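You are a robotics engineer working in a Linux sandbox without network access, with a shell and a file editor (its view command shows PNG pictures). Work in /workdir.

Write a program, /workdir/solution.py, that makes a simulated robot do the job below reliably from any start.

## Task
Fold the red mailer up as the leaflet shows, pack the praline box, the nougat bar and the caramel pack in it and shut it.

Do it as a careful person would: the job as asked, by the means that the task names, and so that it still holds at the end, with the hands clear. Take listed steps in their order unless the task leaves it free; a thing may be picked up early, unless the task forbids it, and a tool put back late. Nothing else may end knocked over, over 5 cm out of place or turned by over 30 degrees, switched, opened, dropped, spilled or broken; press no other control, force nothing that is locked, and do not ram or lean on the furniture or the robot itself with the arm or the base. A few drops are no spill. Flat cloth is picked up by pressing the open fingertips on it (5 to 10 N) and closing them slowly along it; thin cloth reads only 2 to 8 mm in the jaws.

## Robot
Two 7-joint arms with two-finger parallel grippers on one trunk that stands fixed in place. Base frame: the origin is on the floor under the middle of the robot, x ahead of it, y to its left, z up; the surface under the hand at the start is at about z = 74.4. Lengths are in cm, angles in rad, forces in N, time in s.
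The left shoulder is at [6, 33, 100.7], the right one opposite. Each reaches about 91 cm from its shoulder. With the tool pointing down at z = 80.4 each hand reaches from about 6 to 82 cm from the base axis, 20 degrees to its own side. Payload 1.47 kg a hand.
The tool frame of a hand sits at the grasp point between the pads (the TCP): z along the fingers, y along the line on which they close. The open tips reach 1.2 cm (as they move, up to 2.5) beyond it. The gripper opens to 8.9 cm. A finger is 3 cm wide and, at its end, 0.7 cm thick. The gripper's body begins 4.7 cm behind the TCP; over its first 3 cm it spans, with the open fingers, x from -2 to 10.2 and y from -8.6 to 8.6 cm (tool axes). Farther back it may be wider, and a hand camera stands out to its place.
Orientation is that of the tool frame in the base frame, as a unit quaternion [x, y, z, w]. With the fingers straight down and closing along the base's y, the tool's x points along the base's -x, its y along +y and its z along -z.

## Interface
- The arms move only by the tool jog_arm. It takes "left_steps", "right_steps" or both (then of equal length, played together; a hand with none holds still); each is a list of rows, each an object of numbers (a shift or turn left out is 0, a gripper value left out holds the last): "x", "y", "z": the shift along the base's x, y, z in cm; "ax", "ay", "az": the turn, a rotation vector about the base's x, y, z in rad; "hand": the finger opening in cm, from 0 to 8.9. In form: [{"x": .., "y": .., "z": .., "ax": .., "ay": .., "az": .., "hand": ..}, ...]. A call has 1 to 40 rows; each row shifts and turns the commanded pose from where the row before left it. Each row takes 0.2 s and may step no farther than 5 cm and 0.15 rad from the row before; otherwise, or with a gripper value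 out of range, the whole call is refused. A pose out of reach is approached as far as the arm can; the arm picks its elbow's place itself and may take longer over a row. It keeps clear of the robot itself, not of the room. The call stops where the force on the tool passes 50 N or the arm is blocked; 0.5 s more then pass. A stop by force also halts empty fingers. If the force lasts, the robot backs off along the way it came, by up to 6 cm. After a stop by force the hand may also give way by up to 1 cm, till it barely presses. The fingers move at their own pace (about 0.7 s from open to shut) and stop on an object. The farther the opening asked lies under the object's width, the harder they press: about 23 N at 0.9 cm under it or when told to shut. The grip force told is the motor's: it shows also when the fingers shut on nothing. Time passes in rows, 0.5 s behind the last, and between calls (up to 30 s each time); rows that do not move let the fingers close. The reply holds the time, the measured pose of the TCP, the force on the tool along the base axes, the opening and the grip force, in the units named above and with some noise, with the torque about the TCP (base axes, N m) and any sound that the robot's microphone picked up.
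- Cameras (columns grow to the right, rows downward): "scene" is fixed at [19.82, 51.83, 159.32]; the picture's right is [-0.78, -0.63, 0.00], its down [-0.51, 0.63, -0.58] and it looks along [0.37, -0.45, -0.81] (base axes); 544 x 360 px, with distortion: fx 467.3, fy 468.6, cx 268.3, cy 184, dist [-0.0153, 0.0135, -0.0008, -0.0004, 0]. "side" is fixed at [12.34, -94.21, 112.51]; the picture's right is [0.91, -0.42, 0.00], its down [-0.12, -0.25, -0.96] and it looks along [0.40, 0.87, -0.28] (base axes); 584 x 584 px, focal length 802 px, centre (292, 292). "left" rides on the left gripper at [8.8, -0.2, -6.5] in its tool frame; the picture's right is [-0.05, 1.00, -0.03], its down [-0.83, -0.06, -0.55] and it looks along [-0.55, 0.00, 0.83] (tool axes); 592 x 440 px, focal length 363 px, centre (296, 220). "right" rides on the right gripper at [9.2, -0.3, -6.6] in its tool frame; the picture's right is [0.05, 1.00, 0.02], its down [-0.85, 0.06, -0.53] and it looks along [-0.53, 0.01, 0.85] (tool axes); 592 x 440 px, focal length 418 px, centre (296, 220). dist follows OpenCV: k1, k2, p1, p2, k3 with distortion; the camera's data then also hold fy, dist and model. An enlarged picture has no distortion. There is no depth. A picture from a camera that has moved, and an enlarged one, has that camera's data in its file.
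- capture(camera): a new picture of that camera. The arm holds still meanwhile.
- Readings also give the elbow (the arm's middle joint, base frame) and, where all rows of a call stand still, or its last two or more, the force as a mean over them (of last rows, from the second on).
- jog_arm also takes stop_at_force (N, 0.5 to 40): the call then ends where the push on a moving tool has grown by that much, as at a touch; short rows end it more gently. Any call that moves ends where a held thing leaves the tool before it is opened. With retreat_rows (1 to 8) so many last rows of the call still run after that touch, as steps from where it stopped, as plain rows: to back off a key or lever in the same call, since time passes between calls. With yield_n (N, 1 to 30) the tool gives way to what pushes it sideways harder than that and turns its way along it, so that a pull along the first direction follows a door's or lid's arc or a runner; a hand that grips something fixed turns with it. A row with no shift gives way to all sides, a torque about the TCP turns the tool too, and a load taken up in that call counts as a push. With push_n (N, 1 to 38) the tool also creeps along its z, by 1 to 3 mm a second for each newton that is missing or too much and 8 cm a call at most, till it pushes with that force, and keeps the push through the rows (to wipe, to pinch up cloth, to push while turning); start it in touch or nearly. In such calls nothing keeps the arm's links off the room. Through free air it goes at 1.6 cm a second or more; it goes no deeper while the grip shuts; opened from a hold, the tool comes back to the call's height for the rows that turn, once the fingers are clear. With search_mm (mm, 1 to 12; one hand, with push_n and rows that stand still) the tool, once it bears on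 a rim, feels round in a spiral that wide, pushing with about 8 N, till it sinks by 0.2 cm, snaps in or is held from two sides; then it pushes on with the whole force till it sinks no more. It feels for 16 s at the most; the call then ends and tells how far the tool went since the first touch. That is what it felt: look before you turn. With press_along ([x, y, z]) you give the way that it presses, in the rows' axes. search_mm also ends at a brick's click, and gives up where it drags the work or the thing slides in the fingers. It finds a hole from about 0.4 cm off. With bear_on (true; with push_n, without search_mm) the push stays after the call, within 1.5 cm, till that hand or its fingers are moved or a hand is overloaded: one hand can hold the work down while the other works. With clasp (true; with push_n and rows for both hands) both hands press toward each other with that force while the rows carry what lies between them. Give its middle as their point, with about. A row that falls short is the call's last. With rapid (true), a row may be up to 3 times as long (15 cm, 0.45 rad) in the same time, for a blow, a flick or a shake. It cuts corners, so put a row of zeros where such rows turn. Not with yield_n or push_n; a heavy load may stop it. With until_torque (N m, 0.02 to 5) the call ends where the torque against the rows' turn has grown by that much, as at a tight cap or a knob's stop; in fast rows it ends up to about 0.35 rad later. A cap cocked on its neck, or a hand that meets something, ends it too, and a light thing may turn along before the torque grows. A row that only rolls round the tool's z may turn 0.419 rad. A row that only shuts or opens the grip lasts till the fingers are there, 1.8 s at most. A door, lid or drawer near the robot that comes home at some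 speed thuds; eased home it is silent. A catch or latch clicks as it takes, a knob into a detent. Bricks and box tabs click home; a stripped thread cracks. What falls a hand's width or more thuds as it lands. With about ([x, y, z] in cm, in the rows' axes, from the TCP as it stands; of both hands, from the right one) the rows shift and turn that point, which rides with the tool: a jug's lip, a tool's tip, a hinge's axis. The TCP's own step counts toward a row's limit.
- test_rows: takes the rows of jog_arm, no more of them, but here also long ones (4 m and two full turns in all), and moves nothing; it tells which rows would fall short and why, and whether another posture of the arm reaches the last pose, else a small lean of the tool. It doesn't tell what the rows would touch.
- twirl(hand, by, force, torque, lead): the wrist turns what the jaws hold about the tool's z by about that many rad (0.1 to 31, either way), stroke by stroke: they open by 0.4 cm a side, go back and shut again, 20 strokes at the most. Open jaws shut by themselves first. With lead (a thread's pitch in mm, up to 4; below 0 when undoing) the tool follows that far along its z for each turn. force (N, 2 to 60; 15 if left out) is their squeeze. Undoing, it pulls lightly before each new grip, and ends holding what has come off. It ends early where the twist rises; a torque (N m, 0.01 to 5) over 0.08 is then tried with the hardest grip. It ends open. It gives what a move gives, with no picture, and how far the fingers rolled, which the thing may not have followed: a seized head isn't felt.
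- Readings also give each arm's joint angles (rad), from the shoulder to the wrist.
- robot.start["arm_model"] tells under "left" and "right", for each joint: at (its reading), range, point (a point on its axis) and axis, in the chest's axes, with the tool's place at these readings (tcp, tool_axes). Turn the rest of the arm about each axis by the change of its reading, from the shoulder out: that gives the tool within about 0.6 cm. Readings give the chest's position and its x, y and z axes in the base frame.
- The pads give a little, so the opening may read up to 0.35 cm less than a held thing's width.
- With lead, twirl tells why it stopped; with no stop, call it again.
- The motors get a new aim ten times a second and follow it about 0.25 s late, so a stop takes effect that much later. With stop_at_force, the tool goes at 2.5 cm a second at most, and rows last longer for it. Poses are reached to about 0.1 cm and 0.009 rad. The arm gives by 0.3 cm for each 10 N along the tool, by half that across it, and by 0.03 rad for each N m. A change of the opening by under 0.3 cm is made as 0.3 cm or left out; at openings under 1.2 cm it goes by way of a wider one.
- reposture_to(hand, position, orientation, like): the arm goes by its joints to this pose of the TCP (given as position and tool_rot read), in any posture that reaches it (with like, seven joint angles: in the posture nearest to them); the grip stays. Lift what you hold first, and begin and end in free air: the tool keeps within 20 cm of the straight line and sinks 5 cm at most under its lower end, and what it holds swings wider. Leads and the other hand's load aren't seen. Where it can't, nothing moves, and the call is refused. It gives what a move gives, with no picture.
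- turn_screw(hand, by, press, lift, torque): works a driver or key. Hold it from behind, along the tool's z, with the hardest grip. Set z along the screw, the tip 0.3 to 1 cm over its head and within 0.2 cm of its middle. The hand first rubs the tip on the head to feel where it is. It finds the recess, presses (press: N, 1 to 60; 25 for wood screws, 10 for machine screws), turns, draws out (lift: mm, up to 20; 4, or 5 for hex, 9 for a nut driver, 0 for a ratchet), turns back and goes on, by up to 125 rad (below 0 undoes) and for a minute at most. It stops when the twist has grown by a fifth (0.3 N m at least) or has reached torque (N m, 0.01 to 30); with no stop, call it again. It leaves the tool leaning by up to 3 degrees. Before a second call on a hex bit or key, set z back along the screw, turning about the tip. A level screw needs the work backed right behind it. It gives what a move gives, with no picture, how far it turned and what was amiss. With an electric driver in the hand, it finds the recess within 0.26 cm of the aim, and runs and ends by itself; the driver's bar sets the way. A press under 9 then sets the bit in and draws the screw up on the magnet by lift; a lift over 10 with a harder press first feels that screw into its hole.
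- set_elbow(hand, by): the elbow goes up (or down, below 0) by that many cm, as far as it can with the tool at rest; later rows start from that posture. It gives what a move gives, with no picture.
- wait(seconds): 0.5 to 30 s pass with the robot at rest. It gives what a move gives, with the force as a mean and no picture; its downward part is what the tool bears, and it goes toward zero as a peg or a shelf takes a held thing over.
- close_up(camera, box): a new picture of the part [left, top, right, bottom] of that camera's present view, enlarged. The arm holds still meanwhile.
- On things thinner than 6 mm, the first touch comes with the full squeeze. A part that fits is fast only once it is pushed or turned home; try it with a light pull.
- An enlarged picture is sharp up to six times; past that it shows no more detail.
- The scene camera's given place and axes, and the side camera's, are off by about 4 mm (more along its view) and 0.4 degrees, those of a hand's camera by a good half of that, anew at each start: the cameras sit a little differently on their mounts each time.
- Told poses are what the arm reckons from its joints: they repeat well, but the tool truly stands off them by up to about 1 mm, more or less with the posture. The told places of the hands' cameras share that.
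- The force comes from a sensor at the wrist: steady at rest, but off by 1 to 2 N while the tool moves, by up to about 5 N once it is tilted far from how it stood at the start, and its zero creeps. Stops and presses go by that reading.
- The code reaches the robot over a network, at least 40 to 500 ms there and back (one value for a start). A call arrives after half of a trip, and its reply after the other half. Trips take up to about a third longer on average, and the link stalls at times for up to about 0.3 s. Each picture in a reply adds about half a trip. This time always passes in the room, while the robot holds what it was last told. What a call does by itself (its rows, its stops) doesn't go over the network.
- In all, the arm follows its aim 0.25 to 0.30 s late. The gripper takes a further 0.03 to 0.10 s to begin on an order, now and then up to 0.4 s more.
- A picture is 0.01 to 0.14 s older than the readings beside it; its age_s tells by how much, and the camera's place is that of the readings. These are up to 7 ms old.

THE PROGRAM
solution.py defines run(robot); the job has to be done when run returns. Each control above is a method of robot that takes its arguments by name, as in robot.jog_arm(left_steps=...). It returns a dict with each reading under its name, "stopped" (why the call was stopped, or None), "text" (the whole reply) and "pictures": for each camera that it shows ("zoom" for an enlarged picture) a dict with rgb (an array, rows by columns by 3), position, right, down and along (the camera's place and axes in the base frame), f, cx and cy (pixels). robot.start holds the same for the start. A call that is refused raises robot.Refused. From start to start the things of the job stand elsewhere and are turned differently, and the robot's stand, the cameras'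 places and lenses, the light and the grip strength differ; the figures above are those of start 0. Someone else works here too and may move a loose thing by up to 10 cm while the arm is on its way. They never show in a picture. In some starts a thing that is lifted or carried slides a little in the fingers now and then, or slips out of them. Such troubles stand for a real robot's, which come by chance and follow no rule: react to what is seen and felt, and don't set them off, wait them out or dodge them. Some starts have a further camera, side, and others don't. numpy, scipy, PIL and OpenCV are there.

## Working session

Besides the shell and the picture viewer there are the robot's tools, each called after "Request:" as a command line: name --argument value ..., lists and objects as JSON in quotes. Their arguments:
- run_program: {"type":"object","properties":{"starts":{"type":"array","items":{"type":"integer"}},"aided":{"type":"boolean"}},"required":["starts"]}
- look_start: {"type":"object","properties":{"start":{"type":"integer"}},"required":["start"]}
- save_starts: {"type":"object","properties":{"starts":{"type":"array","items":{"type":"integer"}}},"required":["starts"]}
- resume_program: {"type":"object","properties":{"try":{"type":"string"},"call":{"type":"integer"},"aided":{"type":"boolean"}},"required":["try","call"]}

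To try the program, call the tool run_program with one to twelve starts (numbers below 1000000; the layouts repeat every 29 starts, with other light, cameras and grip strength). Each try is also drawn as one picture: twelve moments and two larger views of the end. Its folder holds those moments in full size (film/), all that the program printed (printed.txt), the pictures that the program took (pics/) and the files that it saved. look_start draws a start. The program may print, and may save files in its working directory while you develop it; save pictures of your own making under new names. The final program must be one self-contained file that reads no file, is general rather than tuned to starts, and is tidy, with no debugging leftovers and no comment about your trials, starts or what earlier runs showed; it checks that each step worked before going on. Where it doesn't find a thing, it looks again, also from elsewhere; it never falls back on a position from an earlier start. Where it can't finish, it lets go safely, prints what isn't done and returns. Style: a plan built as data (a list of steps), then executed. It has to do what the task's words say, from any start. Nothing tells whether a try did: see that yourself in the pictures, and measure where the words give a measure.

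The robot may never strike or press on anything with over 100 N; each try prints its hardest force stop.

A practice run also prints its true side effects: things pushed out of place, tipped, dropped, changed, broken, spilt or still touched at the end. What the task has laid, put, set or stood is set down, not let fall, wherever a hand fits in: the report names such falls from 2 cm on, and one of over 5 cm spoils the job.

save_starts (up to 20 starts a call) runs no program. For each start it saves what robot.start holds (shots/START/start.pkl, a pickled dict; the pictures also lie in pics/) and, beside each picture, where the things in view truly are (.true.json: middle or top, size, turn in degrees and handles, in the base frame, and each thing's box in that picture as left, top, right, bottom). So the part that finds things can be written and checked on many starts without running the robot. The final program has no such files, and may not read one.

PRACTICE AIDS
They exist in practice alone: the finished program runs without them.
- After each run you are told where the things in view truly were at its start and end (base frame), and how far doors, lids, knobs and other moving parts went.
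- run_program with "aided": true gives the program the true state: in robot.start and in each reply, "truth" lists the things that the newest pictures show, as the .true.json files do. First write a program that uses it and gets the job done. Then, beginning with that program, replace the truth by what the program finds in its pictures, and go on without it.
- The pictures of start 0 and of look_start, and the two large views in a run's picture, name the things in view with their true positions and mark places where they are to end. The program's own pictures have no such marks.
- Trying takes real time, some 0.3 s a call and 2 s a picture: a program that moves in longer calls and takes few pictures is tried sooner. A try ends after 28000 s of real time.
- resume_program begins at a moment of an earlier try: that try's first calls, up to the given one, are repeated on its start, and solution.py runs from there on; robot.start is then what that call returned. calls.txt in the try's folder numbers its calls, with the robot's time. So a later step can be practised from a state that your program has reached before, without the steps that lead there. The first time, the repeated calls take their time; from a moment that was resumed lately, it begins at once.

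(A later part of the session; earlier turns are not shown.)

Request:
run_program --starts '[29,30,33,36,38,39,41,43]' --aided true

```text
start 29: the program ran to its end; ended at 1148 s after 454 calls; force stops 0; side effects: none; picture: runs/071_start29/film.png
truly, at the start (base frame, cm): red mailer middle [42.8, 3.3, 74.5], turned -87.0 degrees; praline box middle [51.5, -40.5, 75.2], turned -27.0 degrees; red mailer inside top [43.2, 3.3, 74.7], turned -87.0 degrees; nougat bar middle [48.7, -27.8, 75.1], turned -26.0 degrees; caramel pack middle [35.9, -27.1, 75.2], turned 119.0 degrees; red mailer back wall middle [52.1, 3.8, 74.5], turned to -0.0 degrees (shut 90.0, open 0.0); red mailer right outer wall middle [43.5, -9.5, 74.5], turned to -0.0 degrees (shut 90.0, open 0.0); red mailer right back ear middle [52.6, -7.8, 74.5], turned to 0.0 degrees (shut 90.0, open 0.0); red mailer front wall middle [33.5, 2.8, 74.5], turned to 0.0 degrees (shut 90.0, open 0.0); red mailer right wall top middle [43.7, -13.3, 74.5], turned to 0.0 degrees (shut 90.0, open 0.0); red mailer left back ear middle [51.4, 15.4, 74.5], turned to 0.0 degrees (shut 90.0, open 0.0); red mailer lid middle [61.3, 4.3, 74.5], turned to -0.0 degrees (shut 90.0, open 0.0); red mailer right front ear middle [34.2, -8.8, 74.5], turned to -0.0 degrees (shut 90.0, open 0.0); red mailer left outer wall middle [42.1, 16.1, 74.5], turned to -0.0 degrees (shut 90.0, open 0.0); red mailer right lid wing middle [61.9, -6.5, 74.5], turned to 0.0 degrees (shut 90.0, open 0.0); red mailer right inner wall middle [43.9, -17.0, 74.5], turned to 0.0 degrees (shut 90.0, open 0.0)
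truly, at the end (base frame, cm): red mailer middle [43.6, 3.2, 74.5], turned -87.0 degrees; praline box middle [43.9, 3.1, 75.5], turned 2.0 degrees; red mailer inside top [44.0, 3.2, 74.7], turned -87.0 degrees; nougat bar middle [42.5, 2.8, 77.1], turned -88.0 degrees; caramel pack middle [42.3, 3.0, 78.6], turned 93.0 degrees; red mailer left wall top middle [43.0, 12.2, 81.5], turned to 82.4 degrees (shut 90.0, open 0.0); red mailer right wall top middle [44.1, -5.8, 81.5], turned to 83.3 degrees (shut 90.0, open 0.0); red mailer left outer wall middle [43.0, 12.5, 78.0], turned to 89.6 degrees (shut 90.0, open 0.0); red mailer left lid wing middle [43.3, 10.9, 78.7], turned to 100.7 degrees (shut 90.0, open 0.0); red mailer right outer wall middle [44.1, -6.1, 78.0], turned to 89.6 degrees (shut 90.0, open 0.0); red mailer left inner wall middle [43.1, 11.8, 78.1], turned to 96.9 degrees (shut 90.0, open 0.0); red mailer right front ear middle [40.8, -6.0, 77.9], turned to 89.5 degrees (shut 90.0, open 0.0); red mailer left front ear middle [39.8, 12.0, 77.9], turned to 89.5 degrees (shut 90.0, open 0.0); red mailer right lid wing middle [44.2, -4.5, 78.7], turned to 101.0 degrees (shut 90.0, open 0.0); red mailer right inner wall middle [44.1, -5.4, 78.1], turned to 96.1 degrees (shut 90.0, open 0.0); red mailer left back ear middle [46.2, 12.4, 77.8], turned to 89.5 degrees (shut 90.0, open 0.0)
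truly, parts that move: red mailer back wall turns from 90 (shut) to 0 (open) degrees: -0 at the start, -0.1 to 132.3 on the way, 90.8 at the end; red mailer right outer wall turns from 90 (shut) to 0 (open) degrees: -0 at the start, -5.3 to 90.5 on the way, 89.6 at the end; red mailer right back ear turns from 90 (shut) to 0 (open) degrees: 0 at the start, -4.2 to 153.9 on the way, 89.5 at the end; red mailer front wall turns from 90 (shut) to 0 (open) degrees: 0 at the start, 0 to 132.6 on the way, 89.6 at the end; red mailer right wall top turns from 90 (shut) to 0 (open) degrees: 0 at the start, -1.7 to 85 on the way, 83.3 at the end; red mailer left back ear turns from 90 (shut) to 0 (open) degrees: 0 at the start, 0 to 155.1 on the way, 89.5 at the end; red mailer lid turns from 90 (shut) to 0 (open) degrees: -0 at the start, -4.3 to 91.5 on the way, 91.5 at the end; red mailer right front ear turns from 90 (shut) to 0 (open) degrees: -0 at the start, -0 to 157 on the way, 89.5 at the end
The mailer is folded, packed and shut.

start 30: the program ran to its end; ended at 1175 s after 480 calls; force stops 0; side effects: none; picture: runs/071_start30/film.png
truly, at the start (base frame, cm): red mailer middle [34.1, 10.9, 74.7], turned -120.0 degrees; praline box middle [35.2, -31.4, 75.3], turned 97.0 degrees; red mailer inside top [34.4, 10.7, 74.8], turned -120.0 degrees; nougat bar middle [24.6, -20.0, 75.4], turned 69.0 degrees; caramel pack middle [48.3, -24.3, 75.3], turned 127.0 degrees; red mailer back wall middle [42.2, 6.2, 74.7], turned to -0.0 degrees (shut 90.0, open 0.0); red mailer right back ear middle [36.1, -3.8, 74.7], turned to 0.0 degrees (shut 90.0, open 0.0); red mailer lid middle [50.1, 1.5, 74.7], turned to -0.0 degrees (shut 90.0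, open 0.0); red mailer right outer wall middle [27.6, -0.1, 74.7], turned to -0.0 degrees (shut 90.0, open 0.0); red mailer left back ear middle [47.9, 16.3, 74.7], turned to 0.0 degrees (shut 90.0, open 0.0); red mailer right lid wing middle [44.6, -7.8, 74.7], turned to 0.0 degrees (shut 90.0, open 0.0); red mailer right wall top middle [25.7, -3.4, 74.7], turned to 0.0 degrees (shut 90.0, open 0.0); red mailer front wall middle [26.1, 15.6, 74.7], turned to 0.0 degrees (shut 90.0, open 0.0); red mailer left outer wall middle [40.6, 21.9, 74.7], turned to -0.0 degrees (shut 90.0, open 0.0); red mailer left lid wing middle [55.5, 10.8, 74.7], turned to 0.0 degrees (shut 90.0, open 0.0); red mailer right front ear middle [20.2, 5.5, 74.7], turned to -0.0 degrees (shut 90.0, open 0.0)
truly, at the end (base frame, cm): red mailer middle [34.4, 9.2, 74.7], turned -104.0 degrees; praline box middle [34.5, 9.1, 75.6], turned 165.0 degrees; red mailer inside top [34.8, 9.1, 74.8], turned -104.0 degrees; nougat bar middle [33.2, 9.2, 77.3], turned -104.0 degrees; caramel pack middle [33.2, 9.7, 79.0], turned 76.0 degrees; red mailer right wall top middle [32.2, 0.4, 81.6], turned to 88.1 degrees (shut 90.0, open 0.0); red mailer left wall top middle [36.7, 17.9, 81.6], turned to 91.5 degrees (shut 90.0, open 0.0); red mailer right outer wall middle [32.1, 0.1, 78.2], turned to 89.6 degrees (shut 90.0, open 0.0); red mailer right lid wing middle [32.7, 1.7, 78.9], turned to 100.9 degrees (shut 90.0, open 0.0); red mailer right front ear middle [29.1, 1.3, 78.0], turned to 89.5 degrees (shut 90.0, open 0.0); red mailer left outer wall middle [36.8, 18.2, 78.2], turned to 89.6 degrees (shut 90.0, open 0.0); red mailer right inner wall middle [32.3, 0.8, 78.2], turned to 91.3 degrees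 (shut 90.0, open 0.0); red mailer left lid wing middle [36.5, 16.6, 78.9], turned to 101.9 degrees (shut 90.0, open 0.0); red mailer left front ear middle [33.5, 18.7, 78.0], turned to 89.5 degrees (shut 90.0, open 0.0); red mailer left inner wall middle [36.6, 17.5, 78.2], turned to 87.9 degrees (shut 90.0, open 0.0); red mailer right back ear middle [35.3, -0.4, 78.0], turned to 89.5 degrees (shut 90.0, open 0.0)
truly, parts that move: red mailer back wall turns from 90 (shut) to 0 (open) degrees: -0 at the start, -0.1 to 132 on the way, 90.4 at the end; red mailer right back ear turns from 90 (shut) to 0 (open) degrees: 0 at the start, 0 to 153.4 on the way, 89.5 at the end; red mailer lid turns from 90 (shut) to 0 (open) degrees: -0 at the start, -5 to 91.5 on the way, 91.5 at the end; red mailer right outer wall turns from 90 (shut) to 0 (open) degrees: -0 at the start, -5.3 to 90.5 on the way, 89.6 at the end; red mailer left back ear turns from 90 (shut) to 0 (open) degrees: 0 at the start, -2.9 to 155.2 on the way, 89.5 at the end; red mailer right lid wing turns from 90 (shut) to 0 (open) degrees: 0 at the start, -1.6 to 168.9 on the way, 100.9 at the end; red mailer right wall top turns from 90 (shut) to 0 (open) degrees: 0 at the start, -2.6 to 89.6 on the way, 88.1 at the end; red mailer front wall turns from 90 (shut) to 0 (open) degrees: 0 at the start, 0 to 132.8 on the way, 90 at the end
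The mailer is folded, packed and shut.

start 33: the program ran to its end; ended at 1138 s after 486 calls; force stops 0; side effects: none; picture: runs/071_start33/film.png
truly, at the start (base frame, cm): red mailer middle [56.7, 24.1, 74.5], turned -137.0 degrees; praline box middle [46.6, -4.7, 75.2], turned 89.0 degrees; red mailer inside top [57.0, 23.8, 74.7], turned -137.0 degrees; nougat bar middle [72.8, -9.5, 75.1], turned -125.0 degrees; caramel pack middle [54.9, -19.4, 75.1], turned 171.0 degrees; red mailer right front ear middle [41.9, 22.8, 74.5], turned to -0.0 degrees (shut 90.0, open 0.0); red mailer right outer wall middle [47.4, 15.3, 74.5], turned to -0.0 degrees (shut 90.0, open 0.0); red mailer right wall top middle [44.6, 12.7, 74.5], turned to 0.0 degrees (shut 90.0, open 0.0); red mailer right inner wall middle [41.9, 10.1, 74.5], turned to 0.0 degrees (shut 90.0, open 0.0); red mailer front wall middle [50.3, 30.8, 74.5], turned to 0.0 degrees (shut 90.0, open 0.0); red mailer right back ear middle [54.5, 9.4, 74.5], turned to 0.0 degrees (shut 90.0, open 0.0); red mailer right lid wing middle [61.6, 3.2, 74.5], turned to 0.0 degrees (shut 90.0, open 0.0); red mailer back wall middle [63.1, 17.2, 74.5], turned to -0.0 degrees (shut 90.0, open 0.0); red mailer left front ear middle [58.8, 38.7, 74.5], turned to -0.0 degrees (shut 90.0, open 0.0); red mailer left outer wall middle [66.0, 32.8, 74.5], turned to -0.0 degrees (shut 90.0, open 0.0); red mailer lid middle [69.4, 10.6, 74.5], turned to -0.0 degrees (shut 90.0, open 0.0)
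truly, at the end (base frame, cm): red mailer middle [54.1, 19.7, 74.5], turned -106.0 degrees; praline box middle [54.3, 19.5, 75.5], turned 165.0 degrees; red mailer inside top [54.4, 19.6, 74.7], turned -106.0 degrees; nougat bar middle [53.1, 19.9, 77.0], turned -105.0 degrees; caramel pack middle [53.0, 19.8, 78.5], turned 75.0 degrees; red mailer right wall top middle [51.6, 11.0, 81.4], turned to 87.3 degrees (shut 90.0, open 0.0); red mailer left wall top middle [56.5, 28.3, 81.4], turned to 92.6 degrees (shut 90.0, open 0.0); red mailer right outer wall middle [51.5, 10.7, 78.0], turned to 89.6 degrees (shut 90.0, open 0.0); red mailer right lid wing middle [52.1, 12.2, 78.7], turned to 100.8 degrees (shut 90.0, open 0.0); red mailer right front ear middle [48.4, 11.9, 77.9], turned to 89.5 degrees (shut 90.0, open 0.0); red mailer left outer wall middle [56.6, 28.7, 78.0], turned to 89.6 degrees (shut 90.0, open 0.0); red mailer right inner wall middle [51.7, 11.4, 78.1], turned to 92.1 degrees (shut 90.0, open 0.0); red mailer left lid wing middle [56.3, 27.0, 78.7], turned to 101.8 degrees (shut 90.0, open 0.0); red mailer left front ear middle [53.4, 29.2, 77.9], turned to 89.5 degrees (shut 90.0, open 0.0); red mailer left inner wall middle [56.4, 28.0, 78.0], turned to 86.8 degrees (shut 90.0, open 0.0); red mailer right back ear middle [54.7, 10.1, 77.8], turned to 89.5 degrees (shut 90.0, open 0.0)
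truly, parts that move: red mailer right front ear turns from 90 (shut) to 0 (open) degrees: -0 at the start, -0 to 155.4 on the way, 89.5 at the end; red mailer right outer wall turns from 90 (shut) to 0 (open) degrees: -0 at the start, -5.3 to 90.5 on the way, 89.6 at the end; red mailer right wall top turns from 90 (shut) to 0 (open) degrees: 0 at the start, -2.1 to 89 on the way, 87.3 at the end; red mailer right inner wall turns from 90 (shut) to 0 (open) degrees: 0 at the start, 0 to 130.2 on the way, 92.1 at the end; red mailer front wall turns from 90 (shut) to 0 (open) degrees: 0 at the start, 0 to 132.5 on the way, 89.6 at the end; red mailer right back ear turns from 90 (shut) to 0 (open) degrees: 0 at the start, -3.5 to 154.6 on the way, 89.5 at the end; red mailer right lid wing turns from 90 (shut) to 0 (open) degrees: 0 at the start, -1.9 to 169 on the way, 100.8 at the end; red mailer back wall turns from 90 (shut) to 0 (open) degrees: -0 at the start, -0.1 to 132 on the way, 90.8 at the end
The mailer is folded, packed and shut.

start 36: the program ran to its end; ended at 1091 s after 453 calls; force stops 0; side effects: none; picture: runs/071_start36/film.png
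truly, at the start (base frame, cm): red mailer middle [48.7, 26.7, 73.2], turned -82.0 degrees; praline box middle [47.1, -16.4, 74.0], turned -89.0 degrees; red mailer inside top [49.1, 26.7, 73.4], turned -82.0 degrees; nougat bar middle [62.8, 4.1, 73.9], turned 7.0 degrees; caramel pack middle [73.6, -7.8, 73.9], turned 136.0 degrees; red mailer front wall middle [39.5, 25.4, 73.2], turned to 0.0 degrees (shut 90.0, open 0.0); red mailer back wall middle [58.0, 28.0, 73.2], turned to -0.0 degrees (shut 90.0, open 0.0); red mailer right outer wall middle [50.5, 14.0, 73.2], turned to -0.0 degrees (shut 90.0, open 0.0); red mailer left outer wall middle [47.0, 39.4, 73.2], turned to -0.0 degrees (shut 90.0, open 0.0); red mailer right front ear middle [41.2, 13.9, 73.2], turned to -0.0 degrees (shut 90.0, open 0.0); red mailer right inner wall middle [51.6, 6.6, 73.2], turned to 0.0 degrees (shut 90.0, open 0.0); red mailer left front ear middle [38.0, 36.9, 73.2], turned to -0.0 degrees (shut 90.0, open 0.0); red mailer right back ear middle [59.5, 16.4, 73.2], turned to 0.0 degrees (shut 90.0, open 0.0); red mailer right wall top middle [51.0, 10.2, 73.2], turned to 0.0 degrees (shut 90.0, open 0.0); red mailer left back ear middle [56.3, 39.5, 73.2], turned to 0.0 degrees (shut 90.0, open 0.0); red mailer left wall top middle [46.4, 43.1, 73.2], turned to 0.0 degrees (shut 90.0, open 0.0)
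truly, at the end (base frame, cm): red mailer middle [49.7, 27.0, 73.2], turned -80.0 degrees; praline box middle [50.0, 27.1, 74.3], turned -170.0 degrees; red mailer inside top [50.1, 27.1, 73.4], turned -80.0 degrees; nougat bar middle [48.7, 26.8, 76.0], turned 99.0 degrees; caramel pack middle [48.5, 26.9, 77.6], turned -81.0 degrees; red mailer left wall top middle [48.2, 35.9, 80.2], turned to 89.1 degrees (shut 90.0, open 0.0); red mailer right wall top middle [51.3, 18.1, 80.1], turned to 92.2 degrees (shut 90.0, open 0.0); red mailer left outer wall middle [48.1, 36.2, 76.7], turned to 89.6 degrees (shut 90.0, open 0.0); red mailer right outer wall middle [51.4, 17.8, 76.7], turned to 89.6 degrees (shut 90.0, open 0.0); red mailer left lid wing middle [48.5, 34.6, 77.4], turned to 101.9 degrees (shut 90.0, open 0.0); red mailer right front ear middle [48.1, 17.5, 76.6], turned to 89.5 degrees (shut 90.0, open 0.0); red mailer right lid wing middle [51.2, 19.4, 77.4], turned to 101.4 degrees (shut 90.0, open 0.0); red mailer left inner wall middle [48.2, 35.5, 76.8], turned to 90.3 degrees (shut 90.0, open 0.0); red mailer left front ear middle [44.9, 35.3, 76.6], turned to 89.5 degrees (shut 90.0, open 0.0); red mailer right inner wall middle [51.2, 18.5, 76.7], turned to 87.2 degrees (shut 90.0, open 0.0); red mailer left back ear middle [51.3, 36.4, 76.5], turned to 89.5 degrees (shut 90.0, open 0.0)
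truly, parts that move: red mailer front wall turns from 90 (shut) to 0 (open) degrees: 0 at the start, 0 to 132.9 on the way, 89.4 at the end; red mailer back wall turns from 90 (shut) to 0 (open) degrees: -0 at the start, -0.1 to 132.1 on the way, 90.8 at the end; red mailer right outer wall turns from 90 (shut) to 0 (open) degrees: -0 at the start, -5.9 to 90.5 on the way, 89.6 at the end; red mailer left outer wall turns from 90 (shut) to 0 (open) degrees: -0 at the start, -0 to 90.4 on the way, 89.6 at the end; red mailer right front ear turns from 90 (shut) to 0 (open) degrees: -0 at the start, -0 to 156.8 on the way, 89.5 at the end; red mailer right inner wall turns from 90 (shut) to 0 (open) degrees: 0 at the start, 0 to 128.9 on the way, 87.2 at the end; red mailer left front ear turns from 90 (shut) to 0 (open) degrees: -0 at the start, -2.2 to 157.7 on the way, 89.5 at the end; red mailer right back ear turns from 90 (shut) to 0 (open) degrees: 0 at the start, -2.9 to 153.7 on the way, 89.5 at the end
The mailer is folded, packed and shut.

start 38: the program ran to its end; ended at 720 s after 278 calls; force stops 2, the hardest at 61 N; side effects: none; picture: runs/071_start38/film.png
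truly, at the start (base frame, cm): red mailer middle [43.8, 24.8, 74.6], turned -71.0 degrees; praline box middle [62.9, -10.2, 75.2], turned -171.0 degrees; red mailer inside top [44.2, 25.0, 74.7], turned -71.0 degrees; nougat bar middle [42.9, -5.2, 75.2], turned -174.0 degrees; caramel pack middle [37.4, -23.4, 75.2], turned -169.0 degrees; red mailer back wall middle [52.7, 27.8, 74.6], turned to -0.0 degrees (shut 90.0, open 0.0); red mailer left back ear middle [48.8, 38.8, 74.6], turned to 0.0 degrees (shut 90.0, open 0.0); red mailer left outer wall middle [39.7, 37.0, 74.6], turned to -0.0 degrees (shut 90.0, open 0.0); red mailer lid middle [61.4, 30.7, 74.6], turned to -0.0 degrees (shut 90.0, open 0.0); red mailer left lid wing middle [58.0, 40.9, 74.6], turned to 0.0 degrees (shut 90.0, open 0.0); red mailer right inner wall middle [50.2, 5.6, 74.6], turned to 0.0 degrees (shut 90.0, open 0.0); red mailer left wall top middle [38.5, 40.6, 74.6], turned to 0.0 degrees (shut 90.0, open 0.0); red mailer right back ear middle [56.2, 16.7, 74.6], turned to 0.0 degrees (shut 90.0, open 0.0); red mailer front wall middle [35.0, 21.9, 74.6], turned to 0.0 degrees (shut 90.0, open 0.0); red mailer right outer wall middle [47.9, 12.7, 74.6], turned to -0.0 degrees (shut 90.0, open 0.0); red mailer left front ear middle [31.4, 32.9, 74.6], turned to -0.0 degrees (shut 90.0, open 0.0)
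truly, at the end (base frame, cm): red mailer middle [46.8, 25.5, 74.6], turned -70.0 degrees; praline box middle [62.9, -10.2, 75.2], turned -171.0 degrees; red mailer inside top [47.2, 25.6, 74.7], turned -70.0 degrees; nougat bar middle [42.9, -5.2, 75.2], turned -174.0 degrees; caramel pack middle [37.4, -23.4, 75.2], turned -169.0 degrees; red mailer left lid wing middle [49.1, 37.7, 87.2], turned to 1.2 degrees (shut 90.0, open 0.0); red mailer right lid wing middle [56.6, 17.5, 87.2], turned to -1.4 degrees (shut 90.0, open 0.0); red mailer tuck flap middle [53.2, 27.8, 96.0], turned to 0.0 degrees (shut 90.0, open 0.0); red mailer left wall top middle [43.8, 33.9, 81.5], turned to 93.0 degrees (shut 90.0, open 0.0); red mailer right front ear middle [46.9, 15.9, 77.8], turned to 89.3 degrees (shut 90.0, open 0.0); red mailer left outer wall middle [43.6, 34.3, 78.0], turned to 89.6 degrees (shut 90.0, open 0.0); red mailer left front ear middle [40.8, 32.8, 77.8], turned to 89.9 degrees (shut 90.0, open 0.0); red mailer lid middle [52.8, 27.6, 87.2], turned to -0.8 degrees (shut 90.0, open 0.0); red mailer left inner wall middle [43.9, 33.6, 78.0], turned to 86.4 degrees (shut 90.0, open 0.0); red mailer right inner wall middle [53.8, 6.4, 74.7], turned to 0.8 degrees (shut 90.0, open 0.0); red mailer left back ear middle [46.9, 35.1, 78.0], turned to 89.8 degrees (shut 90.0, open 0.0)
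truly, parts that move: red mailer back wall turns from 90 (shut) to 0 (open) degrees: -0 at the start, -0.1 to 132.2 on the way, 88.3 at the end; red mailer left back ear turns from 90 (shut) to 0 (open) degrees: 0 at the start, 0 to 156.1 on the way, 89.8 at the end; red mailer left outer wall turns from 90 (shut) to 0 (open) degrees: -0 at the start, -0 to 90.5 on the way, 89.6 at the end; red mailer lid turns from 90 (shut) to 0 (open) degrees: -0 at the start, -1.9 to 0.1 on the way, -0.8 at the end; red mailer left lid wing turns from 90 (shut) to 0 (open) degrees: 0 at the start, 0 to 1.4 on the way, 1.2 at the end; red mailer right inner wall turns from 90 (shut) to 0 (open) degrees: 0 at the start, 0 to 1 on the way, 0.8 at the end; red mailer left wall top turns from 90 (shut) to 0 (open) degrees: 0 at the start, 0 to 94 on the way, 93 at the end; red mailer right back ear turns from 90 (shut) to 0 (open) degrees: 0 at the start, -3.4 to 153.2 on the way, 88.1 at the end
Could not roll the left inner wall in: stopped in row 3 (left hand): the force on the tool passed its limit at 61 N (the readings are from after the stop); the commanded pose is now the measured one
Could not roll the left inner wall in: stopped in row 5 (left hand): the force on the tool passed its limit at 53 N (the readings are from after the stop); the commanded pose is now the measured one
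Could not roll the left inner wall in: the ears are not under the fingers
Could not roll the left inner wall in: the ears are not under the fingers
Not done: roll the left inner wall in; raise the right side wall; roll the right inner wall in; pack the praline box; pack the nougat bar; pack the caramel pack; fold the left wing in; fold the right wing in; shut the lid

start 39: the program ran to its end; ended at 718 s after 325 calls; force stops 0; side effects: none; picture: runs/071_start39/film.png
truly, at the start (base frame, cm): red mailer middle [37.6, 21.8, 73.4], turned -87.0 degrees; praline box middle [36.0, -10.8, 74.1], turned -85.0 degrees; red mailer inside top [38.0, 21.8, 73.5], turned -87.0 degrees; nougat bar middle [60.9, 0.9, 74.0], turned 125.0 degrees; caramel pack middle [45.7, -7.6, 74.1], turned 80.0 degrees; red mailer left back ear middle [46.3, 33.8, 73.4], turned to 0.0 degrees (shut 90.0, open 0.0); red mailer left outer wall middle [37.0, 34.6, 73.4], turned to -0.0 degrees (shut 90.0, open 0.0); red mailer left wall top middle [36.8, 38.3, 73.4], turned to 0.0 degrees (shut 90.0, open 0.0); red mailer back wall middle [47.0, 22.2, 73.4], turned to -0.0 degrees (shut 90.0, open 0.0); red mailer left inner wall middle [36.6, 42.1, 73.4], turned to 0.0 degrees (shut 90.0, open 0.0); red mailer left lid wing middle [55.6, 33.4, 73.4], turned to 0.0 degrees (shut 90.0, open 0.0); red mailer left front ear middle [27.8, 33.0, 73.4], turned to -0.0 degrees (shut 90.0, open 0.0); red mailer lid middle [56.1, 22.7, 73.4], turned to -0.0 degrees (shut 90.0, open 0.0); red mailer right inner wall middle [38.6, 1.5, 73.4], turned to 0.0 degrees (shut 90.0, open 0.0); red mailer front wall middle [28.3, 21.3, 73.4], turned to 0.0 degrees (shut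 90.0, open 0.0); red mailer right wall top middle [38.4, 5.2, 73.4], turned to 0.0 degrees (shut 90.0, open 0.0)
truly, at the end (base frame, cm): red mailer middle [41.1, 21.5, 73.4], turned -86.0 degrees; praline box middle [36.0, -10.8, 74.1], turned -85.0 degrees; red mailer inside top [41.5, 21.5, 73.5], turned -86.0 degrees; nougat bar middle [60.9, 0.9, 74.0], turned 125.0 degrees; caramel pack middle [45.7, -7.6, 74.1], turned 80.0 degrees; red mailer left inner wall middle [40.1, 34.0, 82.4], turned to 59.8 degrees (shut 90.0, open 0.0); red mailer left lid wing middle [49.7, 32.9, 85.5], turned to 1.2 degrees (shut 90.0, open 0.0); red mailer right lid wing middle [51.4, 11.5, 85.5], turned to -1.4 degrees (shut 90.0, open 0.0); red mailer left wall top middle [40.0, 35.3, 79.1], turned to 5.1 degrees (shut 90.0, open 0.0); red mailer tuck flap middle [53.1, 22.4, 93.9], turned to -0.0 degrees (shut 90.0, open 0.0); red mailer right front ear middle [37.8, 12.4, 77.1], turned to 93.8 degrees (shut 90.0, open 0.0); red mailer left front ear middle [36.4, 30.0, 77.1], turned to 93.8 degrees (shut 90.0, open 0.0); red mailer left outer wall middle [40.2, 32.9, 76.1], turned to 51.3 degrees (shut 90.0, open 0.0); red mailer right back ear middle [46.0, 12.9, 77.3], turned to 91.4 degrees (shut 90.0, open 0.0); red mailer right inner wall middle [42.6, 1.2, 73.5], turned to 0.8 degrees (shut 90.0, open 0.0); red mailer left back ear middle [44.7, 30.7, 77.3], turned to 92.3 degrees (shut 90.0, open 0.0)
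truly, parts that move: red mailer left back ear turns from 90 (shut) to 0 (open) degrees: 0 at the start, 0 to 155 on the way, 92.3 at the end; red mailer left outer wall turns from 90 (shut) to 0 (open) degrees: -0 at the start, -0 to 91.1 on the way, 51.3 at the end; red mailer left wall top turns from 90 (shut) to 0 (open) degrees: 0 at the start, -1.3 to 16.8 on the way, 5.1 at the end; red mailer back wall turns from 90 (shut) to 0 (open) degrees: -0 at the start, -0 to 132.2 on the way, 73.7 at the end; red mailer left inner wall turns from 90 (shut) to 0 (open) degrees: 0 at the start, 0 to 102.3 on the way, 59.8 at the end; red mailer left lid wing turns from 90 (shut) to 0 (open) degrees: 0 at the start, 0 to 1.4 on the way, 1.2 at the end; red mailer left front ear turns from 90 (shut) to 0 (open) degrees: -0 at the start, -1.9 to 157.6 on the way, 93.8 at the end; red mailer lid turns from 90 (shut) to 0 (open) degrees: -0 at the start, -7.3 to -0 on the way, -0.7 at the end
Could not roll the left inner wall in: a pose is out of reach
Could not roll the left inner wall in: a pose is out of reach
Could not roll the left inner wall in: a pose is out of reach
Could not roll the left inner wall in: a pose is out of reach
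Not done: roll the left inner wall in; raise the right side wall; roll the right inner wall in; pack the praline box; pack the nougat bar; pack the caramel pack; fold the left wing in; fold the right wing in; shut the lid

start 41: the program ran to its end; ended at 1051 s after 415 calls; force stops 0; side effects: none; picture: runs/071_start41/film.png
truly, at the start (base frame, cm): red mailer middle [34.3, 18.2, 74.8], turned -87.0 degrees; praline box middle [51.4, -15.2, 75.5], turned 44.0 degrees; red mailer inside top [34.7, 18.2, 75.0], turned -87.0 degrees; nougat bar middle [37.4, -12.7, 75.4], turned 76.0 degrees; caramel pack middle [50.8, -0.5, 75.4], turned -3.0 degrees; red mailer back wall middle [43.6, 18.6, 74.8], turned to -0.0 degrees (shut 90.0, open 0.0); red mailer left back ear middle [42.9, 30.2, 74.8], turned to 0.0 degrees (shut 90.0, open 0.0); red mailer lid middle [52.8, 19.1, 74.8], turned to -0.0 degrees (shut 90.0, open 0.0); red mailer right back ear middle [44.1, 7.0, 74.8], turned to 0.0 degrees (shut 90.0, open 0.0); red mailer left outer wall middle [33.7, 31.0, 74.8], turned to -0.0 degrees (shut 90.0, open 0.0); red mailer left lid wing middle [52.3, 29.9, 74.8], turned to 0.0 degrees (shut 90.0, open 0.0); red mailer right inner wall middle [35.3, -2.1, 74.8], turned to 0.0 degrees (shut 90.0, open 0.0); red mailer right outer wall middle [34.9, 5.4, 74.8], turned to -0.0 degrees (shut 90.0, open 0.0); red mailer right lid wing middle [53.4, 8.3, 74.8], turned to 0.0 degrees (shut 90.0, open 0.0); red mailer left wall top middle [33.5, 34.7, 74.8], turned to 0.0 degrees (shut 90.0, open 0.0); red mailer front wall middle [25.0, 17.7, 74.8], turned to 0.0 degrees (shut 90.0, open 0.0)
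truly, at the end (base frame, cm): red mailer middle [38.2, 15.2, 74.8], turned -88.0 degrees; praline box middle [51.4, -15.2, 75.5], turned 44.0 degrees; red mailer inside top [38.6, 15.2, 75.0], turned -88.0 degrees; nougat bar middle [36.9, -18.2, 75.4], turned 80.0 degrees; caramel pack middle [50.8, -6.1, 75.4], turned -39.0 degrees; red mailer left inner wall middle [37.7, 29.3, 82.9], turned to 39.9 degrees (shut 90.0, open 0.0); red mailer left lid wing middle [47.7, 26.4, 86.8], turned to 1.0 degrees (shut 90.0, open 0.0); red mailer left wall top middle [37.6, 30.1, 79.3], turned to 28.6 degrees (shut 90.0, open 0.0); red mailer tuck flap middle [51.1, 15.7, 95.1], turned to 0.0 degrees (shut 90.0, open 0.0); red mailer right inner wall middle [39.0, -4.0, 79.6], turned to 0.9 degrees (shut 90.0, open 0.0); red mailer left front ear middle [33.3, 24.1, 78.8], turned to 88.7 degrees (shut 90.0, open 0.0); red mailer right lid wing middle [48.7, 4.9, 86.8], turned to -1.3 degrees (shut 90.0, open 0.0); red mailer left outer wall middle [37.7, 27.3, 76.9], turned to 37.6 degrees (shut 90.0, open 0.0); red mailer left back ear middle [42.3, 24.3, 78.8], turned to 92.0 degrees (shut 90.0, open 0.0); red mailer lid middle [48.2, 15.6, 86.8], turned to -0.6 degrees (shut 90.0, open 0.0); red mailer right wall top middle [38.9, -0.7, 77.9], turned to 0.9 degrees (shut 90.0, open 0.0)
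truly, parts that move: red mailer back wall turns from 90 (shut) to 0 (open) degrees: -0 at the start, -0.2 to 132.3 on the way, 71.5 at the end; red mailer left back ear turns from 90 (shut) to 0 (open) degrees: 0 at the start, 0 to 154 on the way, 92 at the end; red mailer lid turns from 90 (shut) to 0 (open) degrees: -0 at the start, -1.1 to 0.5 on the way, -0.6 at the end; red mailer right back ear turns from 90 (shut) to 0 (open) degrees: 0 at the start, -3.6 to 153.1 on the way, 88.1 at the end; red mailer left outer wall turns from 90 (shut) to 0 (open) degrees: -0 at the start, -0 to 90.5 on the way, 37.6 at the end; red mailer left lid wing turns from 90 (shut) to 0 (open) degrees: 0 at the start, 0 to 1.3 on the way, 1 at the end; red mailer right inner wall turns from 90 (shut) to 0 (open) degrees: 0 at the start, -0.1 to 3.6 on the way, 0.9 at the end; red mailer right outer wall turns from 90 (shut) to 0 (open) degrees: -0 at the start, -5.2 to 53.8 on the way, 25.1 at the end
Could not roll the left inner wall in: the side wall springs open again
Could not roll the left inner wall in: the side wall springs open again
Could not roll the left inner wall in: the hand makes no headway
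Could not roll the left inner wall in: stopped (left hand): the held thing left the tool; the commanded pose is now the measured one
Not done: roll the left inner wall in; raise the right side wall; roll the right inner wall in; pack the praline box; pack the nougat bar; pack the caramel pack; fold the left wing in; fold the right wing in; shut the lid

start 43: the program ran to its end; ended at 776 s after 324 calls; force stops 2, the hardest at 54 N; side effects: none; picture: runs/071_start43/film.png
truly, at the start (base frame, cm): red mailer middle [36.1, 13.7, 74.6], turned -112.0 degrees; praline box middle [29.7, -34.5, 75.4], turned -36.0 degrees; red mailer inside top [36.4, 13.5, 74.8], turned -112.0 degrees; nougat bar middle [44.9, -24.4, 75.3], turned 84.0 degrees; caramel pack middle [51.7, -12.7, 75.3], turned 26.0 degrees; red mailer back wall middle [44.8, 10.2, 74.6], turned to -0.0 degrees (shut 90.0, open 0.0); red mailer lid middle [53.3, 6.8, 74.6], turned to -0.0 degrees (shut 90.0, open 0.0); red mailer right back ear middle [40.3, -0.6, 74.6], turned to 0.0 degrees (shut 90.0, open 0.0); red mailer right lid wing middle [49.3, -3.2, 74.6], turned to 0.0 degrees (shut 90.0, open 0.0); red mailer left back ear middle [48.9, 21.1, 74.6], turned to 0.0 degrees (shut 90.0, open 0.0); red mailer left lid wing middle [57.3, 16.8, 74.6], turned to 0.0 degrees (shut 90.0, open 0.0); red mailer right outer wall middle [31.3, 1.8, 74.6], turned to -0.0 degrees (shut 90.0, open 0.0); red mailer tuck flap middle [61.5, 3.6, 74.6], turned to -0.0 degrees (shut 90.0, open 0.0); red mailer left outer wall middle [40.8, 25.6, 74.6], turned to -0.0 degrees (shut 90.0, open 0.0); red mailer right wall top middle [29.9, -1.8, 74.6], turned to 0.0 degrees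 (shut 90.0, open 0.0); red mailer front wall middle [27.4, 17.1, 74.6], turned to 0.0 degrees (shut 90.0, open 0.0)
truly, at the end (base frame, cm): red mailer middle [40.4, 11.2, 74.6], turned -114.0 degrees; praline box middle [29.7, -34.5, 75.4], turned -36.0 degrees; red mailer inside top [40.8, 11.1, 74.8], turned -114.0 degrees; nougat bar middle [44.9, -24.4, 75.3], turned 84.0 degrees; caramel pack middle [51.7, -12.7, 75.3], turned 26.0 degrees; red mailer right lid wing middle [41.9, -1.3, 87.3], turned to -1.4 degrees (shut 90.0, open 0.0); red mailer left lid wing middle [50.6, 18.4, 87.3], turned to 0.5 degrees (shut 90.0, open 0.0); red mailer tuck flap middle [46.6, 8.4, 96.1], turned to -0.0 degrees (shut 90.0, open 0.0); red mailer left wall top middle [44.1, 19.5, 81.5], turned to 89.5 degrees (shut 90.0, open 0.0); red mailer right front ear middle [33.8, 4.5, 78.0], turned to 93.6 degrees (shut 90.0, open 0.0); red mailer left front ear middle [41.1, 20.8, 78.0], turned to 89.5 degrees (shut 90.0, open 0.0); red mailer left outer wall middle [44.2, 19.8, 78.1], turned to 89.6 degrees (shut 90.0, open 0.0); red mailer lid middle [46.2, 8.6, 87.3], turned to -0.9 degrees (shut 90.0, open 0.0); red mailer left inner wall middle [43.9, 19.1, 78.2], turned to 89.9 degrees (shut 90.0, open 0.0); red mailer right inner wall middle [32.1, -7.3, 74.7], turned to 0.8 degrees (shut 90.0, open 0.0); red mailer right back ear middle [39.7, 1.4, 78.0], turned to 83.9 degrees (shut 90.0, open 0.0)
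truly, parts that move: red mailer back wall turns from 90 (shut) to 0 (open) degrees: -0 at the start, -0.1 to 132.9 on the way, 88.2 at the end; red mailer lid turns from 90 (shut) to 0 (open) degrees: -0 at the start, -5 to 0.6 on the way, -0.9 at the end; red mailer right back ear turns from 90 (shut) to 0 (open) degrees: 0 at the start, 0 to 153.3 on the way, 83.9 at the end; red mailer right lid wing turns from 90 (shut) to 0 (open) degrees: 0 at the start, -2.9 to 1.1 on the way, -1.4 at the end; red mailer left back ear turns from 90 (shut) to 0 (open) degrees: 0 at the start, -2.9 to 153.5 on the way, 89.5 at the end; red mailer left lid wing turns from 90 (shut) to 0 (open) degrees: 0 at the start, 0 to 1.4 on the way, 0.5 at the end; red mailer right outer wall turns from 90 (shut) to 0 (open) degrees: -0 at the start, -5.8 to 0.4 on the way, -0 at the end; red mailer tuck flap turns from 90 (shut) to 0 (open) degrees: -0 at the start, -0 to -0 on the way, -0 at the end
Could not raise the front wall: it found no way there; nothing moved
Could not roll the left inner wall in: stopped in row 3 (left hand): the force on the tool passed its limit at 52 N (the readings are from after the stop); the commanded pose is now the measured one
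Could not roll the left inner wall in: stopped in row 2 (left hand): the force on the tool passed its limit at 54 N (the readings are from after the stop); the commanded pose is now the measured one
Could not roll the left inner wall in: the ears are not under the fingers
Could not roll the left inner wall in: the ears are not under the fingers
Not done: roll the left inner wall in; raise the right side wall; roll the right inner wall in; pack the praline box; pack the nougat bar; pack the caramel pack; fold the left wing in; fold the right wing in; shut the lid
```

```bash
cd /workdir && dev/s
```

```text
start29 found 0.87 dz 0.14 drags 0 takes 4 looks 0.97 0.97 0.97 spring 0.68 1.24 0.47 0.67 1.34 1.05 rolls 4c 4c slid -0.04 0.26 -0.07 packed 0.46 0.27 0.36 bent -3.7 home -0.13 gape 0.00
start30 found 0.84 dz 0.38 drags 1 takes 4 looks 0.70 0.74 0.79 spring 0.81 0.88 0.78 0.79 1.15 1.10 rolls 5c 4c slid 0.06 -0.03 -0.06 packed 0.47 0.29 0.35 bent -2.7 home -0.12 gape 0.00
start33 found 0.82 dz 0.26 drags 1 takes 4 looks 0.95 0.96 0.97 spring 0.67 1.27 1.03 0.89 1.16 1.32 rolls 6c 4c slid 0.19 -0.10 0.16 packed 0.40 0.32 0.27 bent -2.4 home -0.14 gape 0.00
start36 found 0.89 dz -0.02 drags 0 takes 4 looks 0.97 0.97 0.98 spring 0.77 0.70 0.68 0.51 0.97 1.36 rolls 4c 6c slid -0.09 0.17 0.42 packed 0.51 0.31 0.27 bent -2.8 home -0.06 gape 0.00
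start38 found 0.85 dz -0.08 drags 0 takes 3 looks 0.97 0.97 0.98 spring 0.88 0.61 0.71 0.93 rolls 15c 31 9 9 slid  packed  bent  home  gape 
    == roll the left inner wall in 193 512   TROUBLE stopped in row 3 (left hand): the force on the tool passed its limit at 61 N (the readings are from after the stop); the commanded pose is now the measured one l F[-1.9  2.7  7.6] w1.07 r F[-0.1 -0.5  2.6] w3.44 [ 0.5 -0
    == roll the left inner wall in 226 600   TROUBLE stopped in row 5 (left hand): the force on the tool passed its limit at 53 N (the readings are from after the stop); the commanded pose is now the measured one l F[-4.9  1.6 16.8] w1.28 r F[ 0.5 -0.8  3. ] w3.57 [ 3.  -0
    == roll the left inner wall in 256 674   TROUBLE the ears are not under the fingers l F[ 0.7 -0.   0.4] w8.57 r F[ 0.4 -0.1  0.2] w8.88 [ 3.  -0.1  0.2] 3/0 
    == roll the left inner wall in 267 697   TROUBLE the ears are not under the fingers l F[0.8 0.1 0.2] w8.57 r F[ 0.5 -0.1  0. ] w8.88 [ 3.  -0.1  0.2] 3/0 
start39 found 0.87 dz -0.27 drags 1 takes 3 looks 0.96 0.97 0.98 spring 0.64 0.65 0.73 0.88 rolls 0 0 0 0 slid  packed  bent  home  gape 
    == roll the left inner wall in 222 516   TROUBLE a pose is out of reach l F[ 1.  -0.4  3. ] w4.87 r F[-0.5 -0.3  6.2] w3.53 [0.3 0.2 0.2] -0/0 BW=81 LWT=17 RBE=82
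    == roll the left inner wall in 248 580   TROUBLE a pose is out of reach l F[2.2 2.1 3.2] w4.75 r F[-1.6 -0.4  6.7] w3.43 [0.5 0.3 0.2] 1/0 LIW=99 LWT=12
    == roll the left inner wall in 274 626   TROUBLE a pose is out of reach l F[3.5 1.6 7.1] w4.97 r F[-1.1 -1.1  6.7] w3.48 [1.5 0.1 0.2] 1/0 LBE=137 LIW=102 LOW=67 LWT=12
    == roll the left inner wall in 299 671   TROUBLE a pose is out of reach l F[ 0.8 -0.4  2.2] w4.73 r F[ 0.7 -0.6  6.2] w3.60 [ 2.5 -0.5  0.2] 2/0 LFE=99 LIW=101 LWT=14 RFE=96
start41 found 0.92 dz 0.35 drags 1 takes 3 looks 0.67 0.71 0.91 spring 0.51 0.62 0.54 0.67 rolls 9 9 8 9 slid  packed  bent  home  gape 
    == roll the left inner wall in 219 555   TROUBLE the side wall springs open again l F[0.1 0.2 0.3] w8.57 r F[0.3 0.6 0. ] w8.63 [0.3 0.5 0.1] 2/0 LIW=71 LOW=52 LWT=36 RBE=74 RFE=80
    == roll the left inner wall in 256 642   TROUBLE the side wall springs open again l F[ 0.3 -0.1  0.6] w8.63 r F[ 0.2  0.7 -0.1] w8.61 [1.2 0.5 0.1] 2/0 LIW=71 LOW=48 LWT=37 RBE=82 RFE=80
    == roll the left inner wall in 311 778   TROUBLE the hand makes no headway l F[-0.2 -0.   4.3] w3.04 r F[1.  0.7 6.4] w3.57 [2.5 0.6 0.1] 5/0 BW=84 LBE=101 LIW=76 LOW=52 LWT=43 RFE=79
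    == roll the left inner wall in 370 930   TROUBLE stopped (left hand): the held thing left the tool; the commanded pose is now the measured one l F[-0.   0.3  0.6] w3.04 r F[-0.4 -1.   4.5] w3.36 [2.4 3.6 6.5] 4/43 FW=78 LIW=40 LOW=39 LWT=28 RFE=74 ROW=43
start43 found 0.81 dz 0.22 drags 0 takes 4 looks 0.97 0.97 0.97 spring 0.71 0.81 0.58 0.79 rolls 16c 37 9 9 slid  packed  bent  home  gape 
    == raise the front wall 32 62   TROUBLE it found no way there; nothing moved l F[0.6 0.3 7.3] w0.32 r F[ 0.4 -0.1  0.4] w4.99 [-1.5  0.1  0.1] -1/0 RFE=35
    == roll the left inner wall in 234 584   TROUBLE stopped in row 3 (left hand): the force on the tool passed its limit at 52 N (the readings are from after the stop); the commanded pose is now the measured one l F[-3.5  0.3  7.7] w1.04 r F[ 0.6 -0.3  2.8] w3.47 [ 0.3 -0
    == roll the left inner wall in 268 666   TROUBLE stopped in row 2 (left hand): the force on the tool passed its limit at 54 N (the readings are from after the stop); the commanded pose is now the measured one l F[-1.4  2.   4.7] w1.04 r F[ 0.6 -0.6  2.2] w3.44 [3.8 0.1
    == roll the left inner wall in 301 732   TROUBLE the ears are not under the fingers l F[ 0.2 -0.   0.2] w8.61 r F[ 0.1 -0.6  0.3] w8.88 [ 3.7 -0.2  0.1] -1/0 RBE=84
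    == roll the left inner wall in 312 754   TROUBLE the ears are not under the fingers l F[ 0.1  0.3 -0.1] w8.61 r F[ 0.3 -0.2  0.4] w8.88 [ 3.7 -0.2  0.1] -1/0 RBE=84
```

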